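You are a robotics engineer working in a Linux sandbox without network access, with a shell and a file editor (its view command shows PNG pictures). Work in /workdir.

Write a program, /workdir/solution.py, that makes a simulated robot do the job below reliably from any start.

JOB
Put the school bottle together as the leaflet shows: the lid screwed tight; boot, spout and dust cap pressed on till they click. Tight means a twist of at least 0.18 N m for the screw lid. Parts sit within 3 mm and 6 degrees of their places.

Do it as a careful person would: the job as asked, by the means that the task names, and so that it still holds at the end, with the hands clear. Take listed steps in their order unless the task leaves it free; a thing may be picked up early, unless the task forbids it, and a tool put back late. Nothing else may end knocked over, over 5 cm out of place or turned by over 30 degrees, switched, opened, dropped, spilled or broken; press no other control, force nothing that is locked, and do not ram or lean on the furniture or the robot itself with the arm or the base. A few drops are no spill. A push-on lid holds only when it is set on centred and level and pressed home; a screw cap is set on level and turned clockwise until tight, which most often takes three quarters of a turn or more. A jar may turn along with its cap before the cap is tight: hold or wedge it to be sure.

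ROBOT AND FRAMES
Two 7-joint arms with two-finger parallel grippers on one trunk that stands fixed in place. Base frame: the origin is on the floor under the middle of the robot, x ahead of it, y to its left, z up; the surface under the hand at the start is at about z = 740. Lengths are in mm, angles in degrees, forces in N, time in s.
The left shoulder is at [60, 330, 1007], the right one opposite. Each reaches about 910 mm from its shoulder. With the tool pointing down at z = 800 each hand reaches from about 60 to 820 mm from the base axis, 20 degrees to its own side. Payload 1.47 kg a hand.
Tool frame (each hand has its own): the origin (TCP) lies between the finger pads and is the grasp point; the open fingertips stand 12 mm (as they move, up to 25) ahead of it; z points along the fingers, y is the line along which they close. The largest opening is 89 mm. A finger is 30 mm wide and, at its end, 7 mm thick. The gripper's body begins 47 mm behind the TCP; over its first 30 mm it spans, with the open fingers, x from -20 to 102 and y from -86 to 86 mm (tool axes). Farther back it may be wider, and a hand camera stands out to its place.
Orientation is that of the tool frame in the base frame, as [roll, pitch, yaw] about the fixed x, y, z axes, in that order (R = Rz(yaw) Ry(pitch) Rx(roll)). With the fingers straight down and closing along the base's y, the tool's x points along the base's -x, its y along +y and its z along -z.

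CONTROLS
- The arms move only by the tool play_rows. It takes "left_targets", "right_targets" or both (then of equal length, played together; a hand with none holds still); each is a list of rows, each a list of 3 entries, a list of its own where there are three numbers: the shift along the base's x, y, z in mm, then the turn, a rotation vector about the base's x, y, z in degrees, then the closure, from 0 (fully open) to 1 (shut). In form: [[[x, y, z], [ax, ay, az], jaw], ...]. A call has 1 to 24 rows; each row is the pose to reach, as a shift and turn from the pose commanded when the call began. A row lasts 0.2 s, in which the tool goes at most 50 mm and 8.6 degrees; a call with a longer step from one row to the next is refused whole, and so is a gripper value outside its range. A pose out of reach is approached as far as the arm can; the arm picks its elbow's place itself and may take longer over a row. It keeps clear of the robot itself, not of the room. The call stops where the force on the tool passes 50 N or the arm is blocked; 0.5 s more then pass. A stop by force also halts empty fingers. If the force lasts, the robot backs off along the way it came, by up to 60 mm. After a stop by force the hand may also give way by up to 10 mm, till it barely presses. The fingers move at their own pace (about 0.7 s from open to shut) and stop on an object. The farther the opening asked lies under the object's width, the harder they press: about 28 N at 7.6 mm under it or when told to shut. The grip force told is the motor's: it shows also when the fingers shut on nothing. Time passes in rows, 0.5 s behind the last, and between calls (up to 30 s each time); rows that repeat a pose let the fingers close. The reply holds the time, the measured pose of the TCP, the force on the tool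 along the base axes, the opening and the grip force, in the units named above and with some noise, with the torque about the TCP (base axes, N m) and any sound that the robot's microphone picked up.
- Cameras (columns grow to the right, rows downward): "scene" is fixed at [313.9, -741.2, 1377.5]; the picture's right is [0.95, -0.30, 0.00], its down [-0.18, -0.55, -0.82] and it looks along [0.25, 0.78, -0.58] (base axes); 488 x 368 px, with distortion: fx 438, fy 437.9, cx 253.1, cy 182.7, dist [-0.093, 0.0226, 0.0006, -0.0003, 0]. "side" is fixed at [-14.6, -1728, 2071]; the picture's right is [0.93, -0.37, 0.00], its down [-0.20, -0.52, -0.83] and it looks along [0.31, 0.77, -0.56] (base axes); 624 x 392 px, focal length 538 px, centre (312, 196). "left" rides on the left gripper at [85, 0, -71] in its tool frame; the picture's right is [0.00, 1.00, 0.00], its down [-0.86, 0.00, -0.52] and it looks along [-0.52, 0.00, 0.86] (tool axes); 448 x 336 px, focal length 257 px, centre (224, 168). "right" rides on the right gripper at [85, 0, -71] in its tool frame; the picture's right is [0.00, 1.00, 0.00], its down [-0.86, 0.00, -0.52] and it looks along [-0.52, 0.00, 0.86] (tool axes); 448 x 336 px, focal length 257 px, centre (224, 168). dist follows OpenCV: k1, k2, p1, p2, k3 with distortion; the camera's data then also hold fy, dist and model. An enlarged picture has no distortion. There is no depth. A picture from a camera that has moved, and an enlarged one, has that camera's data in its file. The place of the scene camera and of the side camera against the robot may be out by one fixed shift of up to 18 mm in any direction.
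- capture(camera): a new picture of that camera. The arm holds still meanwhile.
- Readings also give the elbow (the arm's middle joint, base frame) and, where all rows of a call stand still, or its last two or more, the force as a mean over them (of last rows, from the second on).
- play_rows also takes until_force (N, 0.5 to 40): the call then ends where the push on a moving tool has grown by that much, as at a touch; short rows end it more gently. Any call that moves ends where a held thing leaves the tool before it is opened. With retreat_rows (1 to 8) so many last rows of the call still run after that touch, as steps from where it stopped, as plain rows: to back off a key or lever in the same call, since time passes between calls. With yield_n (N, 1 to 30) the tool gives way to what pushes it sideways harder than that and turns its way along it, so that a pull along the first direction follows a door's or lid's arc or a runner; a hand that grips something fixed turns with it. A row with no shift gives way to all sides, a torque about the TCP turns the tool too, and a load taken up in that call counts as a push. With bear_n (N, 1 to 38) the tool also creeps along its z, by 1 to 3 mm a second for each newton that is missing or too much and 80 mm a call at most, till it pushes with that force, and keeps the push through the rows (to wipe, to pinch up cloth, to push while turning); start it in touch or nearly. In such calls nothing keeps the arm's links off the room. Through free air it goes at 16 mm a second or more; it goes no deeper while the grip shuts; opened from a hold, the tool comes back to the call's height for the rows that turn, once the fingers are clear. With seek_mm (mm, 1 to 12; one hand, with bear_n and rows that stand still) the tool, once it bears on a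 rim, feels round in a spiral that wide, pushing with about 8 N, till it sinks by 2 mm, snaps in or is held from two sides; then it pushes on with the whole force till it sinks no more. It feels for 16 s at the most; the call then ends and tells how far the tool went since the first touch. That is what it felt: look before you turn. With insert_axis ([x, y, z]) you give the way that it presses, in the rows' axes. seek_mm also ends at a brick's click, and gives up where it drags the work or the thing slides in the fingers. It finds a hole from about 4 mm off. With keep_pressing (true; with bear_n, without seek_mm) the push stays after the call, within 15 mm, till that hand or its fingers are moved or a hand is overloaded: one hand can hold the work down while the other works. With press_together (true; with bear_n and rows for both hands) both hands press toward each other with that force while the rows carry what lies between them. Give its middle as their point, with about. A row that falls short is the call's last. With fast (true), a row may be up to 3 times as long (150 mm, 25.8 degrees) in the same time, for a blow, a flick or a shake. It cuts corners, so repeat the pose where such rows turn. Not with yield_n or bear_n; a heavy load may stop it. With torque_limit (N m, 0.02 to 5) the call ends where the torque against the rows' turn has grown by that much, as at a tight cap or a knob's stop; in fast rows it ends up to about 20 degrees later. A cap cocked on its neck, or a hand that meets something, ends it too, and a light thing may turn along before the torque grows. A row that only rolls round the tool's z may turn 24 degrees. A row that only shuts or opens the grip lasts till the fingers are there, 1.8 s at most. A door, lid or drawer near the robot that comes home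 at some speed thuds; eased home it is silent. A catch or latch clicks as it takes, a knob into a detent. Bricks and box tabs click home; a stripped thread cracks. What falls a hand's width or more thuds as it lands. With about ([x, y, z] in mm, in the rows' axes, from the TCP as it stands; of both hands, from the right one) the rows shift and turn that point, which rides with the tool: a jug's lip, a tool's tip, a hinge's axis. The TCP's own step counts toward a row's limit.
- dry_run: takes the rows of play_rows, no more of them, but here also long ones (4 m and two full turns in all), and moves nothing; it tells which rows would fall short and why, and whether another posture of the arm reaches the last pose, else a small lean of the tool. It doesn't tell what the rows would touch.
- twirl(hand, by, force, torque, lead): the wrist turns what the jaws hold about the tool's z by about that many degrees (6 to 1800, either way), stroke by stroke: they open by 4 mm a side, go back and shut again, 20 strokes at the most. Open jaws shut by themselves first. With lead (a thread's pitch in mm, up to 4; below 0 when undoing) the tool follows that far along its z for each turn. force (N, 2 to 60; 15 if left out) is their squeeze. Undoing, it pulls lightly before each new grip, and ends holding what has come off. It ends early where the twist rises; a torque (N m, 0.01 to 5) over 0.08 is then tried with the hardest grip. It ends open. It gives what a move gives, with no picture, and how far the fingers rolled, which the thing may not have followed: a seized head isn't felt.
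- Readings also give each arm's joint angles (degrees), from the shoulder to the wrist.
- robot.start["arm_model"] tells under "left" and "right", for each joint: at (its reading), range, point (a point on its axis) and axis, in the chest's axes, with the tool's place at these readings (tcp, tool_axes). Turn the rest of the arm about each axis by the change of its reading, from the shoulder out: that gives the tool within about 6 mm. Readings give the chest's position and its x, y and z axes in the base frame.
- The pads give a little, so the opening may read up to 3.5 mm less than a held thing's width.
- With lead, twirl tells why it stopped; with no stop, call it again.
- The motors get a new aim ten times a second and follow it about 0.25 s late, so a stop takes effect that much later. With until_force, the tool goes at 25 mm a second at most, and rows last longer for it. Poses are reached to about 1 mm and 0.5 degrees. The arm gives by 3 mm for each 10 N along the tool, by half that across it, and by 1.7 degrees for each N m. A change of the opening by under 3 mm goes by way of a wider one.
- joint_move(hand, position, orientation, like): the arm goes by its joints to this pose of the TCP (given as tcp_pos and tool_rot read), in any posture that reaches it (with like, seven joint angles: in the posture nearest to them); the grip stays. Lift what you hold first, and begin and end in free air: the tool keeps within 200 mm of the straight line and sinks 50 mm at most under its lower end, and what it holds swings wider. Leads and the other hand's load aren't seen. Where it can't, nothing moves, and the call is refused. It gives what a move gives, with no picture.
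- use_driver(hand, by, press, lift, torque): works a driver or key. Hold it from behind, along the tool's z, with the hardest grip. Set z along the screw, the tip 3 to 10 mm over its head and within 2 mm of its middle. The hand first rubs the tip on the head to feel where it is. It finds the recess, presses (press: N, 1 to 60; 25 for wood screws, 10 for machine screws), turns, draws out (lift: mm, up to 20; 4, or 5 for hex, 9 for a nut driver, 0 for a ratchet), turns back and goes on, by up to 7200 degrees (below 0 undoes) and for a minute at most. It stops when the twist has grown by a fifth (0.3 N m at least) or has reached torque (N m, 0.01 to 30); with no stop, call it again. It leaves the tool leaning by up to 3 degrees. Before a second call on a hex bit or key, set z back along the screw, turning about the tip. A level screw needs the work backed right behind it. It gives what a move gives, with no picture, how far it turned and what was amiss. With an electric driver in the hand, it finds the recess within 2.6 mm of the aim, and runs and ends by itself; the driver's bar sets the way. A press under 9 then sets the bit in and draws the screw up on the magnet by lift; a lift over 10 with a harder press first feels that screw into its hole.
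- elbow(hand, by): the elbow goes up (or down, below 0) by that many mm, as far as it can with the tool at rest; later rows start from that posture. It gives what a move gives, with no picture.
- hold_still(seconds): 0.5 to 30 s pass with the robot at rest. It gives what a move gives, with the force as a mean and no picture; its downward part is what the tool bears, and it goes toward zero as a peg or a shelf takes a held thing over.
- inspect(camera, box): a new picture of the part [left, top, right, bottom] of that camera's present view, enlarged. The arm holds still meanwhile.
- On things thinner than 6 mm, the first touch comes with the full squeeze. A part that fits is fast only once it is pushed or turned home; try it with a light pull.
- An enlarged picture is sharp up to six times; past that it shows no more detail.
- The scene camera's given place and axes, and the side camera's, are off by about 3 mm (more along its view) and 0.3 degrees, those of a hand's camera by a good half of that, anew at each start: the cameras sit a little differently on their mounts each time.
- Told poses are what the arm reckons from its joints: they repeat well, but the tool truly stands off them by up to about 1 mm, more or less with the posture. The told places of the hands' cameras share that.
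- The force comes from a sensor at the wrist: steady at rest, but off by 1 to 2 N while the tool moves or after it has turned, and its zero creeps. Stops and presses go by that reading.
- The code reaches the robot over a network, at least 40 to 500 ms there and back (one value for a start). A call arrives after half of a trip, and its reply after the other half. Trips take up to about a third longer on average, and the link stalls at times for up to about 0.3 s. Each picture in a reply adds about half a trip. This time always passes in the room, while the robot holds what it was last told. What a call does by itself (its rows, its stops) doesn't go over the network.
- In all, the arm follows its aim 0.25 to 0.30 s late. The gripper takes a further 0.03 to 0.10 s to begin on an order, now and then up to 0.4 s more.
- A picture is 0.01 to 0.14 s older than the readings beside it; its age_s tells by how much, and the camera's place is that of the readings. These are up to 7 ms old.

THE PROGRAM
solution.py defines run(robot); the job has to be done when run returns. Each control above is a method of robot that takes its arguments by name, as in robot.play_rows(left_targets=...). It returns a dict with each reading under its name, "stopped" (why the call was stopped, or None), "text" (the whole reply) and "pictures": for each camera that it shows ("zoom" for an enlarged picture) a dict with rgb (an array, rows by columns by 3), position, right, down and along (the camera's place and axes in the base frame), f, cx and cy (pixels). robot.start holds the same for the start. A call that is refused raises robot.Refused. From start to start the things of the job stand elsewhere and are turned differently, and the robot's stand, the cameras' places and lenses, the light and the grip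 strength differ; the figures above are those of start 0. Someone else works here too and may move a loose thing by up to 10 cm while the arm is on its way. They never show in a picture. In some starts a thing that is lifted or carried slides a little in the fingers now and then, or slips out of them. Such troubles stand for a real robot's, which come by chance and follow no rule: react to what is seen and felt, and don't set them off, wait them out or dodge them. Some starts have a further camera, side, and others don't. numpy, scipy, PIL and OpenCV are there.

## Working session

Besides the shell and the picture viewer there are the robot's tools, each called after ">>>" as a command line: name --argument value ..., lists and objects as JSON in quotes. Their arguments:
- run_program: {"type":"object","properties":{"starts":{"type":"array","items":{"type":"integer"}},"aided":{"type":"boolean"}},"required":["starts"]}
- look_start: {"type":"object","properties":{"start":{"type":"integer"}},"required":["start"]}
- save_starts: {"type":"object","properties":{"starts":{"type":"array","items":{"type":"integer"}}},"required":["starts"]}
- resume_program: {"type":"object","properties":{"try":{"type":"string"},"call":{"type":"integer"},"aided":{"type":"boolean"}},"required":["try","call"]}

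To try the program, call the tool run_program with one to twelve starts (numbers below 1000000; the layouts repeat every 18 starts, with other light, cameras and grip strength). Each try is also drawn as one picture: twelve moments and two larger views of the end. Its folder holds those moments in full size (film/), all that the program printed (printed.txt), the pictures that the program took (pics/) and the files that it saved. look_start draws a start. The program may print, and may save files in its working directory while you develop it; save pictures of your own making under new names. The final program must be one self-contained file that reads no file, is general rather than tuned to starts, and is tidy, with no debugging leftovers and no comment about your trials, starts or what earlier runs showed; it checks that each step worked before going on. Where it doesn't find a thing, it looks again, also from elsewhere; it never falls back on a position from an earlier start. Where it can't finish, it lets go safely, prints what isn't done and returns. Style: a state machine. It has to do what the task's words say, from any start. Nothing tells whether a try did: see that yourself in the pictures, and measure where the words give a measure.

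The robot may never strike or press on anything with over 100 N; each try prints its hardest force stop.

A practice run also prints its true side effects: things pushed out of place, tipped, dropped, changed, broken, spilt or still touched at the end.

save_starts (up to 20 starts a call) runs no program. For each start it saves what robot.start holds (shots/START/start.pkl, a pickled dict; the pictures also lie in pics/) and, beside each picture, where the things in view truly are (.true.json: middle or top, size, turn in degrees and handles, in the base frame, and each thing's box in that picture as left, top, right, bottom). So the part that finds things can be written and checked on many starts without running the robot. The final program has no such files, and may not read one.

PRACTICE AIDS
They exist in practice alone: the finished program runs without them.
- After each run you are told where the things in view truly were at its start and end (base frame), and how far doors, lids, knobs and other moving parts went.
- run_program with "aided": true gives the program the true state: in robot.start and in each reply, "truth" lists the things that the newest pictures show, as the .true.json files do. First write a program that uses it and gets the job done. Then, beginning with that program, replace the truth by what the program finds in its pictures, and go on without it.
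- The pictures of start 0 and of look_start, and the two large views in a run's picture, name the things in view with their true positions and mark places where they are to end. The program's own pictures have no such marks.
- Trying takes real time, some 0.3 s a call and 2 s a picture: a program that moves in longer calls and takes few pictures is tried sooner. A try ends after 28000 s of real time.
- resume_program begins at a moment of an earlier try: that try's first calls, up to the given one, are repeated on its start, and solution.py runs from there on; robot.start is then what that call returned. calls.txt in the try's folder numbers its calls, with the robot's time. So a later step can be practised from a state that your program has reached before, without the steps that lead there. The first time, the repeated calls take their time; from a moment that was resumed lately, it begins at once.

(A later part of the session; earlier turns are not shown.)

View /workdir/runs/014_start7/film.png

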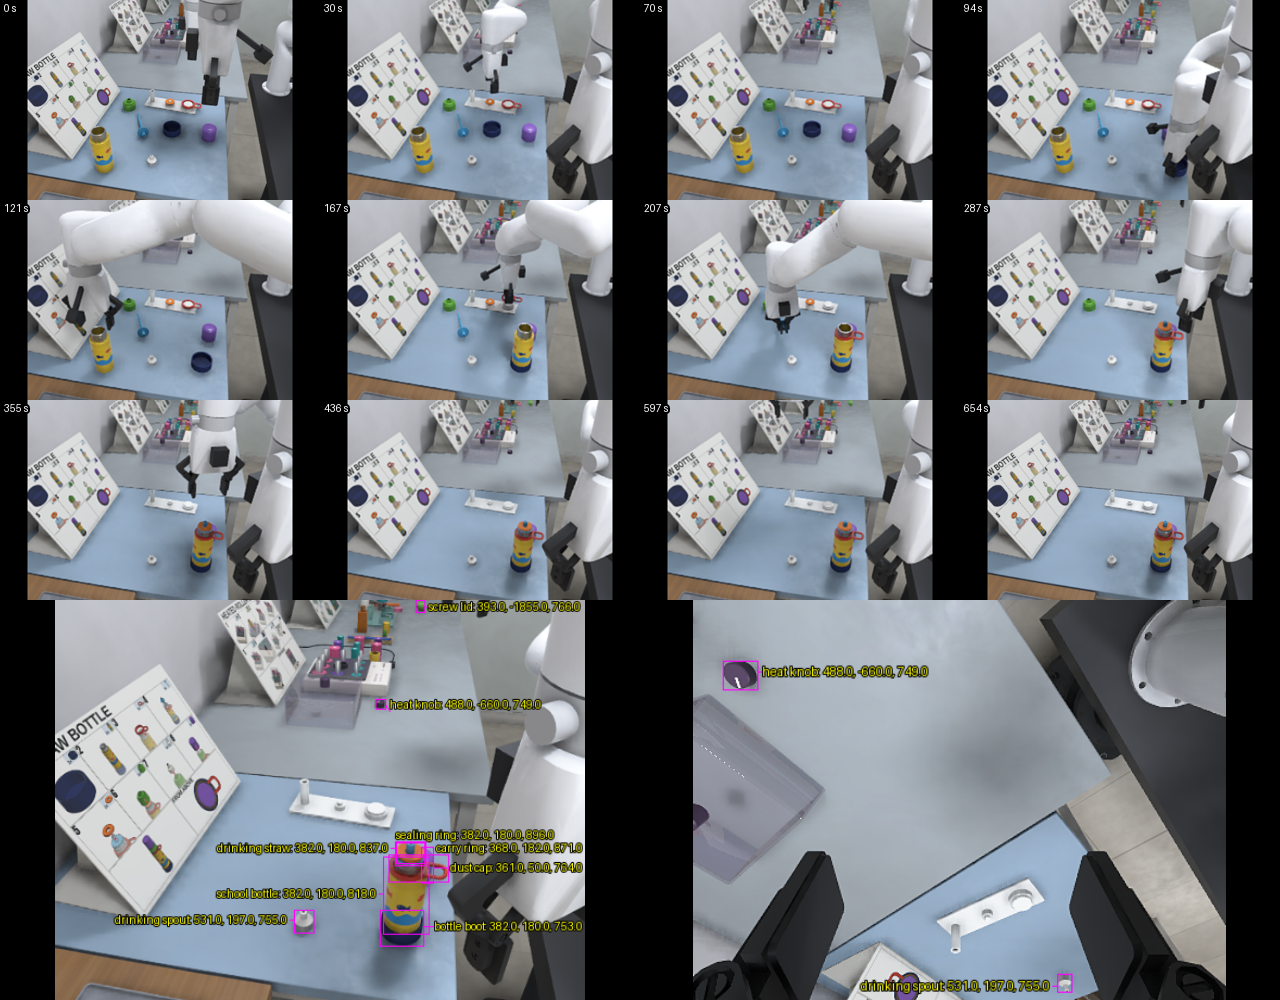

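```bash
cd /workdir && cat > tools/seg.sh <<'EOF'
#!/bin/bash
# seg.sh run from to : log lines between two call numbers
awk -v a=$2 -v b=$3 '{ if (match($0,/#[0-9]+/)) n=substr($0,RSTART+1,RLENGTH-1)+0; if(n>=a&&n<=b) print }' /workdir/runs/$1*/log.txt | sed 's/^ *//; s/, / /g; s/play_//' | cut -c1-${4:-170}
EOF
chmod +x tools/seg.sh; tools/seg.sh 014 264 273; tools/seg.sh 014 294 297;  tools/seg.sh 014 104 123 110; tools/seg.sh 014 183 214 130 | awk 'NR<8||NR>22'
```

```text
#264 t299.3 r 1 [683.5 -72.9 830.9] [-180.0 -0.2 39.9] w 68.8 g 0.0 F [-0.4 0.3 0.3] Tz 0.0 q [-10 69 68 63 -61 81 6]
#265 t302.5 r 13 [683.5 -73.0 768.6] [-180.0 -0.2 39.9] w 68.8 g 0.1 F [-0.4 0.0 0.0] Tz 0.0 q [-10 74 66 64 -65 76 8]
fit65 #266 lid q0.94 n189 at [683.  -73.4 760.2] tilt 0.0 d [-0.3 -0.1 -0.2  0.  -0.   0. ] err [ 1.  -0.4 -0.8] true tilt 0
#267 t304.3 r 1 [683.4 -72.9 768.4] [-180.0 -0.2 39.9] w 51.1 g 28.1 F [-0.1 -0.2 0.3] Tz -0.01 q [-10 74 66 64 -65 76 8]
#268 t306.1 r 6 [683.3 -72.8 798.5] [-180.0 -0.2 39.9] w 51.1 g 27.6 F [-0.1 0.3 -0.3] Tz 0.0 q [-10 71 67 64 -63 78 7]
CARRY lid right #268 t306.1
#269 t307.8 r 5 [683.3 -73.3 960.1] [-180.0 -0.1 39.8] w 51.1 g 28.2 F [-0.4 -0.2 -0.7] Tz 0.0 q [-3 62 70 47 -56 95 1]
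#270 t310.6 r 10 [358.9 137.1 960.9] [180.0 0.0 50.0] w 0.0 g 20.6 F [-0.7 0.4 0.1] Tz 0.0 q [-1 50 85 93 -50 84 38] !! heard: thud stopped in row 10 (right hand): the he
SETBACK stopped in row 10 (right hand): the held thing left the tool; the commanded pose is now the measured one
RECOVER lid right #270 t310.6
#271 t311.4 r 1 [360.9 135.9 960.5] [180.0 0.1 49.8] w 0.0 g 21.1 F [-0.3 0.2 0.0] Tz 0.0 q [-1 50 85 93 -50 84 38]
#272 t312.7 r 1 [360.9 135.9 960.5] [180.0 0.1 49.8] w 69.1 g 0.0 F [-0.2 0.1 0.0] Tz 0.0 q [-1 50 85 93 -50 84 38]
#273 t314.3 r 5 [361.0 135.5 1030.6] [180.0 0.0 49.8] w 69.1 g 0.0 F [0.5 0.0 -0.3] Tz 0.0 q [0 46 88 84 -46 92 35]
SURVEY lid right #273 t314.3
#294 t345.8 r 1 [478.2 50.4 768.5] [-180.0 0.4 -79.9] w 52.1 g 27.6 F [-0.3 0.2 0.4] Tz -0.01 q [-6 54 59 101 -54 57 154]
#295 t347.6 r 6 [478.2 51.0 799.4] [-180.0 0.3 -79.9] w 52.1 g 27.6 F [-0.1 0.2 -0.2] Tz -0.01 q [-7 51 62 101 -52 61 154]
CARRY lid right #295 t347.6
#296 t349.1 r 5 [478.5 50.4 959.9] [-180.0 0.3 -79.9] w 52.1 g 28.0 F [-0.4 0.0 -0.4] Tz -0.01 q [-11 41 74 91 -40 77 147]
#297 t351.0 r 6 [379.7 200.4 959.5] [179.7 0.3 -71.2] w 0.0 g 17.3 F [-3.1 1.0 -1.0] Tz -0.01 q [18 48 66 74 -43 83 152] !! heard: thud stopped in row 6 (right hand): the
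SETBACK stopped in row 6 (right hand): the held thing left the tool; the commanded pose is now the measured one
RECOVER lid right #297 t351.0
#104 t134.0 l 1 [380.4 180.9 891.8] [179.9 -0.1 80.4] w 56.1 g 27.3 F [0.1 0.0 -0.9] Tz 0.01 q [0 -18 24 147 9
#105 t134.8 l 1 [380.5 180.7 890.0] [179.9 -0.1 79.8] w 56.1 g 27.7 F [0.2 0.2 -1.1] Tz 0.0 q [0 -17 24 147 9 
#106 t135.6 l 1 [380.5 180.8 888.1] [179.9 -0.1 79.9] w 56.1 g 27.8 F [0.1 0.1 -1.1] Tz 0.0 q [0 -17 24 147 9 
#107 t136.4 l 1 [380.8 180.6 885.9] [179.9 -0.1 79.9] w 56.1 g 27.5 F [0.3 0.2 -1.0] Tz 0.0 q [0 -17 25 147 9 
#108 t137.2 l 1 [380.1 180.4 884.1] [179.9 -0.1 80.4] w 56.1 g 27.6 F [0.2 0.1 -1.1] Tz 0.0 q [0 -17 25 147 9 
#109 t137.9 l 1 [380.1 180.1 882.4] [179.9 -0.1 79.8] w 56.1 g 28.0 F [0.2 -0.1 -0.9] Tz 0.0 q [0 -17 25 147 9
#110 t138.7 l 1 [379.9 181.4 879.1] [-180.0 0.0 79.9] w 56.1 g 28.2 F [0.2 0.1 -1.2] Tz 0.01 q [0 -16 25 148 9
#111 t139.5 l 1 [380.3 180.3 878.1] [-179.9 -0.3 80.2] w 56.1 g 27.6 F [0.6 0.3 -1.1] Tz 0.0 q [0 -16 25 148 9
#112 t140.2 l 1 [380.0 180.2 875.5] [-179.9 -0.3 80.2] w 56.1 g 28.5 F [0.1 0.1 -1.0] Tz 0.0 q [0 -16 25 148 9
#113 t141.0 l 1 [381.4 180.4 874.2] [-179.9 -0.3 80.2] w 56.1 g 27.4 F [0.0 0.0 -0.8] Tz 0.0 q [0 -15 25 148 8
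#114 t141.8 l 1 [380.5 180.5 873.3] [-179.9 -0.3 79.7] w 56.1 g 27.9 F [0.2 0.0 -0.8] Tz -0.01 q [0 -15 25 148
#115 t142.6 l 1 [380.2 180.8 871.5] [-179.9 -0.3 79.7] w 56.1 g 27.5 F [0.0 0.1 -1.0] Tz 0.0 q [0 -15 25 148 8
#116 t143.3 l 1 [379.8 181.0 869.8] [-180.0 0.1 80.2] w 56.1 g 28.1 F [0.0 0.3 -0.9] Tz 0.0 q [0 -15 25 148 9 
#117 t144.3 l 1 [380.0 181.0 868.3] [-180.0 -0.2 80.2] w 56.1 g 28.3 F [0.2 0.0 -1.1] Tz 0.01 q [0 -15 25 148 
#118 t145.1 l 1 [380.4 179.9 866.5] [-179.9 -0.3 80.2] w 56.1 g 27.6 F [0.1 0.2 -1.0] Tz 0.0 q [0 -14 26 148 8
#119 t146.0 l 1 [380.4 181.1 865.9] [180.0 -0.1 79.9] w 56.1 g 27.6 F [0.2 0.2 0.0] Tz 0.01 q [0 -14 25 149 8 
#120 t146.8 l 1 [380.8 180.8 864.9] [180.0 -0.1 79.9] w 56.1 g 27.9 F [-0.5 1.0 2.4] Tz 0.01 q [0 -14 25 149 8
#121 t147.7 l 1 [381.3 181.0 865.1] [-179.9 -0.1 79.9] w 56.1 g 27.7 F [0.3 -0.1 -1.3] Tz 0.01 q [0 -14 25 148
#122 t148.6 l 1 [381.5 181.2 865.2] [179.9 0.4 79.9] w 73.2 g 0.1 F [0.3 0.0 0.1] Tz -0.01 q [0 -14 25 149 9 4
#123 t150.2 l 5 [380.7 180.4 935.7] [179.9 0.4 79.9] w 73.2 g 0.1 F [0.1 0.1 0.0] Tz 0.0 q [0 -22 23 142 10 58
CHECK bottle left #123 t150.2
#183 t213.3 l 3 [360.8 219.4 1063.2] [179.6 -0.2 -59.8] w 11.5 g 27.8 F [0.3 0.1 0.0] Tz -0.01 q [8 -31 8 129 4 81 -44]
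#184 t218.0 l 21 [381.3 195.4 1062.6] [147.2 77.3 56.5] w 11.5 g 28.0 F [0.0 0.6 0.0] Tz 0.05 q [-8 -17 -11 144 67 96 43]
#185 t219.6 l 1 [381.7 194.5 1062.8] [178.6 82.9 88.3] w 11.5 g 28.3 F [0.0 0.6 -0.1] Tz 0.06 q [-8 -15 -11 145 69 98 47]
#186 t220.3 l 1 [381.6 194.5 1048.6] [178.6 82.9 88.2] w 11.5 g 27.9 F [0.0 0.7 0.2] Tz 0.07 q [-8 -13 -11 145 69 98 45]
#187 t221.1 l 1 [381.9 194.5 1046.6] [179.4 82.5 89.4] w 11.5 g 28.1 F [0.0 0.5 0.1] Tz 0.05 q [-8 -14 -11 146 69 97 45]
#188 t221.9 l 1 [381.9 194.6 1044.5] [179.4 82.6 89.3] w 11.5 g 27.6 F [0.0 0.5 0.0] Tz 0.06 q [-8 -13 -11 146 69 97 45]
#189 t222.7 l 1 [381.9 194.3 1042.4] [179.3 82.6 89.2] w 11.5 g 27.7 F [-0.1 0.4 0.1] Tz 0.06 q [-8 -13 -11 146 69 97 44]
#205 t235.3 l 1 [381.2 194.4 921.3] [178.9 82.6 88.9] w 11.5 g 28.2 F [0.0 0.5 0.2] Tz 0.05 q [-7 6 -11 147 70 92 24]
#206 t236.1 l 1 [382.1 194.6 920.4] [178.8 82.6 88.9] w 11.5 g 27.7 F [-0.1 0.6 0.1] Tz 0.07 q [-7 6 -11 147 70 92 24]
#207 t236.8 l 1 [382.0 194.4 917.8] [179.1 82.6 89.1] w 11.5 g 27.9 F [0.1 0.6 0.3] Tz 0.05 q [-7 7 -11 147 70 92 24]
#208 t237.6 l 1 [382.1 194.6 916.6] [-177.1 82.7 92.8] w 11.5 g 28.1 F [0.1 0.6 -0.2] Tz 0.04 q [-7 7 -11 146 70 92 24]
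#209 t238.4 l 1 [382.3 194.7 915.5] [178.9 82.6 88.9] w 11.5 g 27.7 F [-0.1 0.5 -0.1] Tz 0.08 q [-7 7 -11 146 70 92 23]
#210 t239.1 l 1 [381.9 194.4 914.4] [179.1 82.6 89.1] w 11.5 g 27.8 F [-0.4 0.7 1.3] Tz 0.08 q [-7 7 -11 146 70 92 23]
#211 t239.9 l 1 [382.1 194.5 914.3] [179.4 82.7 89.4] w 11.5 g 27.9 F [-0.8 1.0 6.6] Tz 0.05 q [-7 7 -11 146 70 92 23]
#212 t240.7 l 1 [382.2 194.0 914.5] [179.2 82.6 89.2] w 11.5 g 28.2 F [-0.3 1.2 1.1] Tz 0.08 q [-7 7 -11 146 70 92 23]
#213 t241.7 l 1 [382.2 193.9 914.5] [179.2 82.6 89.2] w 28.5 g 0.0 F [0.0 0.8 0.1] Tz 0.06 q [-7 7 -11 146 70 92 23]
#214 t243.2 l 5 [381.8 263.6 922.9] [179.1 82.5 89.1] w 28.5 g 0.1 F [0.0 0.6 0.1] Tz 0.05 q [-13 10 -16 140 61 99 23]
CHECK straw left #214 t243.2
```

```bash
cd /workdir && grep -E '^    #[0-9]+ t[0-9.]+ r ' runs/014_start7/log.txt | sed 's/^ *//; s/, / /g; s/play_//; s/w .* q/q/' | awk 'NR<22 || (NR>36&&NR<50)'; echo; grep -E '^    #[0-9]+ t[0-9.]+ l ' runs/014_start7/log.txt | sed 's/^ *//; s/, / /g; s/play_//; s/w .* q/q/' | head -16
```

```text
#1 t3.4 r 14 [299.5 -470.3 1079.9] [-179.9 -0.1 69.8] q [0 -42 -20 131 -13 89 -84]
#15 t21.5 r 20 [520.2 -269.6 1099.9] [179.8 0.0 -90.2] q [-14 -2 21 97 1 84 96]
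#16 t22.3 r 1 [520.5 -269.6 1099.8] [179.8 0.1 -90.0] q [-14 -2 21 97 1 84 96]
#18 t24.8 r 7 [528.0 -79.6 930.2] [180.0 0.0 -90.1] q [0 15 30 106 -8 60 124]
#20 t26.1 r 3 [527.4 -109.6 840.1] [180.0 0.1 -90.1] q [-2 20 29 115 -13 47 124]
#22 t29.6 r 14 [518.5 -123.6 840.0] [-180.0 0.1 20.1] q [-22 23 49 118 -23 48 21]
#24 t33.3 r 15 [535.4 -125.8 839.5] [179.9 -0.1 140.0] q [-36 39 67 113 -44 58 -87]
#26 t34.8 r 4 [512.6 -107.1 975.1] [179.8 0.0 139.8] q [-45 29 84 106 -31 72 -91]
#28 t38.0 r 11 [299.3 -469.8 1080.1] [-179.8 0.0 60.9] q [-136 62 141 128 -34 104 -47]
#52 t69.5 r 19 [519.7 -270.5 1099.9] [-179.9 -0.1 -90.0] q [-138 3 147 98 -1 84 98]
#53 t70.3 r 1 [519.8 -270.3 1100.1] [-179.9 -0.1 -89.9] q [-138 3 147 98 -1 84 98]
#55 t71.8 r 1 [519.7 -270.3 1100.2] [-179.9 -0.1 -89.9] q [-138 3 147 98 -1 84 98]
#56 t75.1 r 10 [494.3 42.8 921.1] [-180.0 -0.3 -60.0] q [-114 -24 150 95 12 63 92]
#57 t77.1 r 3 [493.0 43.8 835.3] [-180.0 -0.3 -60.0] q [-115 -30 152 101 17 52 89]
#59 t78.0 r 1 [492.4 42.3 826.6] [179.9 -0.3 -60.0] q [-115 -31 152 102 17 51 89]
#60 t81.2 r 13 [493.1 42.6 765.3] [-180.0 -0.3 -60.0] q [-113 -39 150 102 25 44 84]
#61 t81.9 r 1 [493.0 42.2 765.1] [-179.8 0.2 -60.0] q [-113 -39 150 103 26 44 83]
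#62 t82.7 r 1 [491.6 42.3 765.2] [-179.8 0.2 -60.0] q [-113 -38 150 103 26 44 83]
#63 t83.5 r 1 [493.0 42.3 765.4] [179.5 -0.1 -60.0] q [-113 -39 150 102 25 45 84]
#64 t84.2 r 1 [492.9 42.7 765.5] [180.0 -0.3 -60.0] q [-113 -39 150 102 25 44 84]
#66 t86.1 r 1 [492.7 42.5 765.6] [180.0 -0.3 -60.0] q [-113 -39 150 102 25 44 84]
#83 t104.7 r 5 [379.5 179.6 835.0] [180.0 -0.3 -29.6] q [-97 -37 149 92 21 55 74]
#84 t105.7 r 2 [378.9 179.3 815.5] [-179.8 0.3 -19.8] q [-99 -38 152 93 21 53 64]
#86 t107.7 r 3 [310.7 179.5 815.6] [180.0 0.2 -0.2] q [-90 -32 150 103 20 49 50]
#88 t110.0 r 3 [310.2 179.4 920.3] [179.9 0.2 -0.2] q [-88 -24 147 97 14 63 54]
#89 t114.7 r 17 [299.5 -469.7 1079.7] [179.9 0.1 -80.5] q [-132 64 141 128 -36 106 96]
#260 t291.9 r 1 [298.8 -470.5 1079.6] [179.9 0.1 -80.5] q [-133 64 141 128 -36 106 96]
#261 t296.5 r 16 [684.0 -72.4 951.5] [-180.0 -0.2 39.9] q [-3 62 71 48 -57 94 1]
#262 t298.4 r 3 [684.4 -71.6 838.8] [-180.0 -0.2 39.9] q [-9 69 68 62 -61 82 6]
#264 t299.3 r 1 [683.5 -72.9 830.9] [-180.0 -0.2 39.9] q [-10 69 68 63 -61 81 6]
#265 t302.5 r 13 [683.5 -73.0 768.6] [-180.0 -0.2 39.9] q [-10 74 66 64 -65 76 8]
#267 t304.3 r 1 [683.4 -72.9 768.4] [-180.0 -0.2 39.9] q [-10 74 66 64 -65 76 8]
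#268 t306.1 r 6 [683.3 -72.8 798.5] [-180.0 -0.2 39.9] q [-10 71 67 64 -63 78 7]
#269 t307.8 r 5 [683.3 -73.3 960.1] [-180.0 -0.1 39.8] q [-3 62 70 47 -56 95 1]

#2 t8.2 l 21 [467.9 240.9 1088.6] [-179.9 0.1 -13.4] q [35 -12 -20 109 -4 82 2]
#3 t11.4 l 13 [520.3 229.6 1099.9] [-179.8 0.1 90.0] q [27 -1 -15 96 0 84 102]
#4 t12.1 l 1 [520.2 229.7 1100.0] [-179.9 0.1 89.8] q [27 -1 -15 96 0 84 102]
#14 t16.9 l 9 [300.0 470.2 1080.1] [-179.9 0.2 130.5] q [9 -45 -25 131 -17 90 121]
#29 t41.7 l 14 [489.5 0.3 923.6] [-179.9 -0.2 80.0] q [36 16 1 104 0 60 118]
#31 t43.0 l 3 [494.4 30.0 833.9] [180.0 -0.1 80.1] q [36 20 -2 113 1 46 114]
#33 t46.5 l 14 [487.9 44.2 833.5] [179.9 -0.2 -30.3] q [20 18 14 117 -6 44 7]
#35 t50.3 l 15 [505.0 43.9 834.0] [179.8 -0.3 -150.0] q [2 24 32 112 -17 48 -105]
#37 t52.0 l 4 [478.4 29.8 967.8] [179.9 -0.2 -149.9] q [0 10 37 106 -7 65 -109]
#39 t57.1 l 21 [507.7 169.5 1060.7] [179.7 0.3 17.9] q [-3 0 22 102 0 78 37]
#40 t59.5 l 9 [520.3 230.3 1101.1] [179.7 0.1 89.9] q [-7 -1 18 96 0 84 101]
#41 t60.3 l 1 [520.1 229.9 1100.6] [179.8 0.1 89.7] q [-7 -1 18 96 0 84 101]
#51 t65.0 l 9 [299.7 470.2 1079.6] [-179.9 -0.1 130.4] q [-26 -39 -2 132 -1 87 101]
#90 t115.7 l 1 [300.2 469.9 1079.6] [-179.9 -0.1 130.4] q [-26 -39 -2 132 -1 87 101]
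#91 t119.4 l 12 [672.3 238.8 931.2] [-179.9 -0.2 90.4] q [-4 32 17 80 -9 69 104]
#93 t121.1 l 1 [671.9 237.7 922.6] [-179.9 -0.2 90.4] q [-4 32 17 81 -10 68 104]
```

```bash
cd /workdir && ls && wc -l src/* dev/harness.py && cat src/00_head.py src/10_parts.py
```

```text
dev
pics
runs
shots
solution.py
src
start0
tools
view
  103 src/00_head.py
  117 src/10_parts.py
  274 src/20_vision.py
  111 src/30_hand.py
  153 src/40_arm.py
  103 src/50_scene.py
  107 src/60_plan.py
  369 src/70_job.py
   50 dev/harness.py
 1387 total
"""Puts the school bottle together: boot, carry ring, straw, sealing ring, lid, spout, dust cap.

Lengths are in mm, angles in degrees, forces in N and torques in N m, all in the base frame
unless a name says otherwise. Every part is a solid of revolution with a colour of its own;
its pose is the middle of its lower end and the direction of its axis.
"""
import itertools
from dataclasses import dataclass, replace
from enum import Enum, auto
from functools import cached_property

import cv2
import numpy as np
from scipy import ndimage
from scipy.spatial.transform import Rotation

TABLE_Z = 740.0
UP = np.array([0.0, 0.0, 1.0])
TOOL_DOWN = np.diag([1.0, -1.0, -1.0])


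# ---------------------------------------------------------------- geometry

def unit(v):
    v = np.asarray(v, float)
    return v / np.maximum(np.linalg.norm(v, axis=-1, keepdims=True), 1e-9)


def length(v):
    return np.linalg.norm(v, axis=-1)


def dot(a, b):
    return np.sum(a * b, axis=-1)


def rejected(v, direction):
    """The part of v that is at right angles to a unit direction."""
    return v - dot(v, direction)[..., None] * direction


def turned(rotvec):
    return Rotation.from_rotvec(np.array(rotvec, float), degrees=True).as_matrix()


def rotvec_of(matrix):
    return Rotation.from_matrix(matrix).as_rotvec(degrees=True)


def angle_between(a, b):
    return np.degrees(np.arccos(np.clip(dot(unit(a), unit(b)), -1, 1)))


def swing(a, b):
    """The shortest rotation vector that takes direction a to direction b."""
    return unit(np.cross(a, b)) * angle_between(a, b)[..., None]


def bearing(angle):
    """The level unit vector(s) at that angle from the base's x."""
    angle = np.radians(angle)
    return np.stack([np.cos(angle), np.sin(angle), np.zeros_like(angle)], axis=-1)


def heading(v):
    return np.degrees(np.arctan2(v[..., 1], v[..., 0]))


def wrap(angle):
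    return (angle + 180) % 360 - 180


def at_height(point, z):
    return np.array([point[0], point[1], z], float)


def across(axis):
    """Two unit vectors at right angles to the axis and to each other."""
    first = unit(np.cross(axis, np.eye(3)[np.argmin(np.abs(axis))]))
    return first, np.cross(axis, first)


@dataclass(frozen=True)
class Pose:
    foot: np.ndarray
    axis: np.ndarray
    loop: np.ndarray = None  # the carry ring's loop points this way

    def point(self, height):
        return self.foot + np.multiply.outer(height, self.axis)

    def moved(self, rotation, shift):
        loop = None if self.loop is None else rotation @ self.loop
        return Pose(rotation @ self.foot + shift, rotation @ self.axis, loop)

    def shifted(self, shift):
        return replace(self, foot=self.foot + shift)

    @property
    def tilt(self):
        return angle_between(self.axis, UP)


# ---------------------------------------------------------------- the parts

@dataclass(frozen=True)
class Colour:
    """A ray in the plane of log(red / green), log(blue / green), from the table's own tint."""
    hue: float
    spread: float
    strength: float


NAVY = Colour(100, 26, 0.40)
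PURPLE = Colour(50, 22, 0.40)
RED = Colour(-15, 20, 0.72)
ORANGE = Colour(-51, 15, 0.85)
YELLOW = Colour(-77, 15, 0.70)
GREEN = Colour(-111, 20, 0.65)
SKY = Colour(162, 28, 0.36)
WHITE = Colour(-45, 60, 0.13)


@dataclass(frozen=True)
class Shape:
    """Convex pieces on one axis, each a list of (radius, height) circles."""
    name: str
    colour: Colour
    pieces: tuple
    bare: tuple = ()  # pieces of another colour
    bore: float = 0.0  # radius of a hole that one sees through
    rests: tuple = ((0, 0),)  # how it may be found: the tilt of its axis, and how far above the table

    @cached_property
    def profile(self):
        return np.vstack(self.pieces + self.bare)

    @property
    def radius(self):
        return self.profile[:, 0].max()

    @property
    def height(self):
        return self.profile[:, 1].max()

    @property
    def middle(self):
        return (self.profile[:, 1].min() + self.height) / 2

    @property
    def span(self):
        """Radius of a ball round its middle that holds it."""
        return length(self.profile - [0, self.middle]).max()

    def lowest(self, pose):
        return np.min(pose.point(self.profile[:, 1])[:, 2] - self.profile[:, 0] * length(pose.axis[:2]))

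    def resting(self, spot, axis, raised=0.0):
        """Its pose with the middle over a spot, on the table or that far above it."""
        pose = Pose(spot - self.middle * axis, axis)
        return pose.shifted(UP * (TABLE_Z + raised - self.lowest(pose)))


def drum(radius, low, high):
    return (radius, low), (radius, high)


ON_PEG = 17.4  # the drying stand holds the two rings this far above the table

BOOT = Shape("boot", NAVY, (((31.5, 0), (32.1, 0.8), (32.1, 25.7)),))
BOTTLE = Shape("bottle", YELLOW, (((26.4, 0), (28, 2), (28, 120.6), (26.8, 121.6)),),
               bare=(drum(20, 121.6, 145.5),), rests=((0, 0), (90, 0)))
RING = Shape("carry ring", RED, (drum(26.95, 0, 8.1),), bore=21.5, rests=((0, ON_PEG), (0, 0)))
STRAW = Shape("straw", SKY, (drum(4, 0, 122), ((14.4, 122), (16.8, 125), (16.8, 129)), drum(20.15, 129, 132.1),
                             ((5.9, 132.1), (5.9, 148.7), (4.6, 150.1))), rests=((83, 0),))
SEAL = Shape("sealing ring", ORANGE, (drum(19, 0, 4.5),), bore=7.0, rests=((0, ON_PEG), (0, 0)))
LID = Shape("lid", GREEN, (drum(25.95, 0, 25), drum(20.5, 25, 31), ((10, 31), (10, 40), (9, 41))),
            rests=((0, 0), (90, 0)))
SPOUT = Shape("spout", WHITE, (drum(14.2, 0, 13), ((14.1, 13), (5.5, 18)), ((5.5, 18), (5, 30), (4, 31.1))),
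              rests=((0, 0), (90, 0)))
CAP = Shape("dust cap", PURPLE, (((25, 0), (24.9, 42.5), (24, 44.4), (20.2, 47.6)),), rests=((0, 0), (90, 0)))

MOUTH = Shape("bottle's mouth", YELLOW, (((17.4, 145.3),),))
FLANGE = Shape("straw's flange", SKY, STRAW.pieces[2:])


@dataclass(frozen=True)
class Step:
    """One picture of the leaflet."""
    part: Shape
    width: float  # of the part where it is gripped
    grip_low: float  # the fingers reach down to this height on the part
    pitches: tuple  # angles between fingers and axis that will do; above 0 the camera is on the foot's side
    seat: float  # height of its foot above the table once it is set on
    mark: tuple  # what best shows the axis of the stack below it, and the part that this belongs to
    push: float = 1.5  # the most that it is pressed with
    clicks: bool = False

    @property
    def opening(self):
        return self.width + 17


LEANS = (0, -4, 4, -8, 8, -13, 13, -18, 18)
STEPS = (
    Step(BOOT, 64, 5, LEANS, 0, ()),
    Step(BOTTLE, 56, 98, LEANS, 5, (BOOT, BOOT), push=22, clicks=True),
    Step(RING, 54, -0.2, (0,), 126.8, (MOUTH, BOTTLE)),
    Step(STRAW, 11.8, 133.8, (83, 90, 72, 60), 21.5, (MOUTH, BOTTLE)),
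    Step(SEAL, 38, -0.2, (0,), 153.8, (FLANGE, STRAW)),
    Step(LID, 52, 6, LEANS, 143, (SEAL, SEAL), push=4.5),
    Step(SPOUT, 28.4, 2.5, LEANS, 168.7, (LID, LID), push=30, clicks=True),
    Step(CAP, 50, 16, LEANS, 162.7, (LID, LID), push=30, clicks=True),
)
STEP_OF = {step.part: step for step in STEPS}
LID_TIGHT_SEAT = 137.7
THREAD_PITCH = 4.0
TIGHTENING_TORQUE, PROOF_TORQUE = 0.40, 0.26
```

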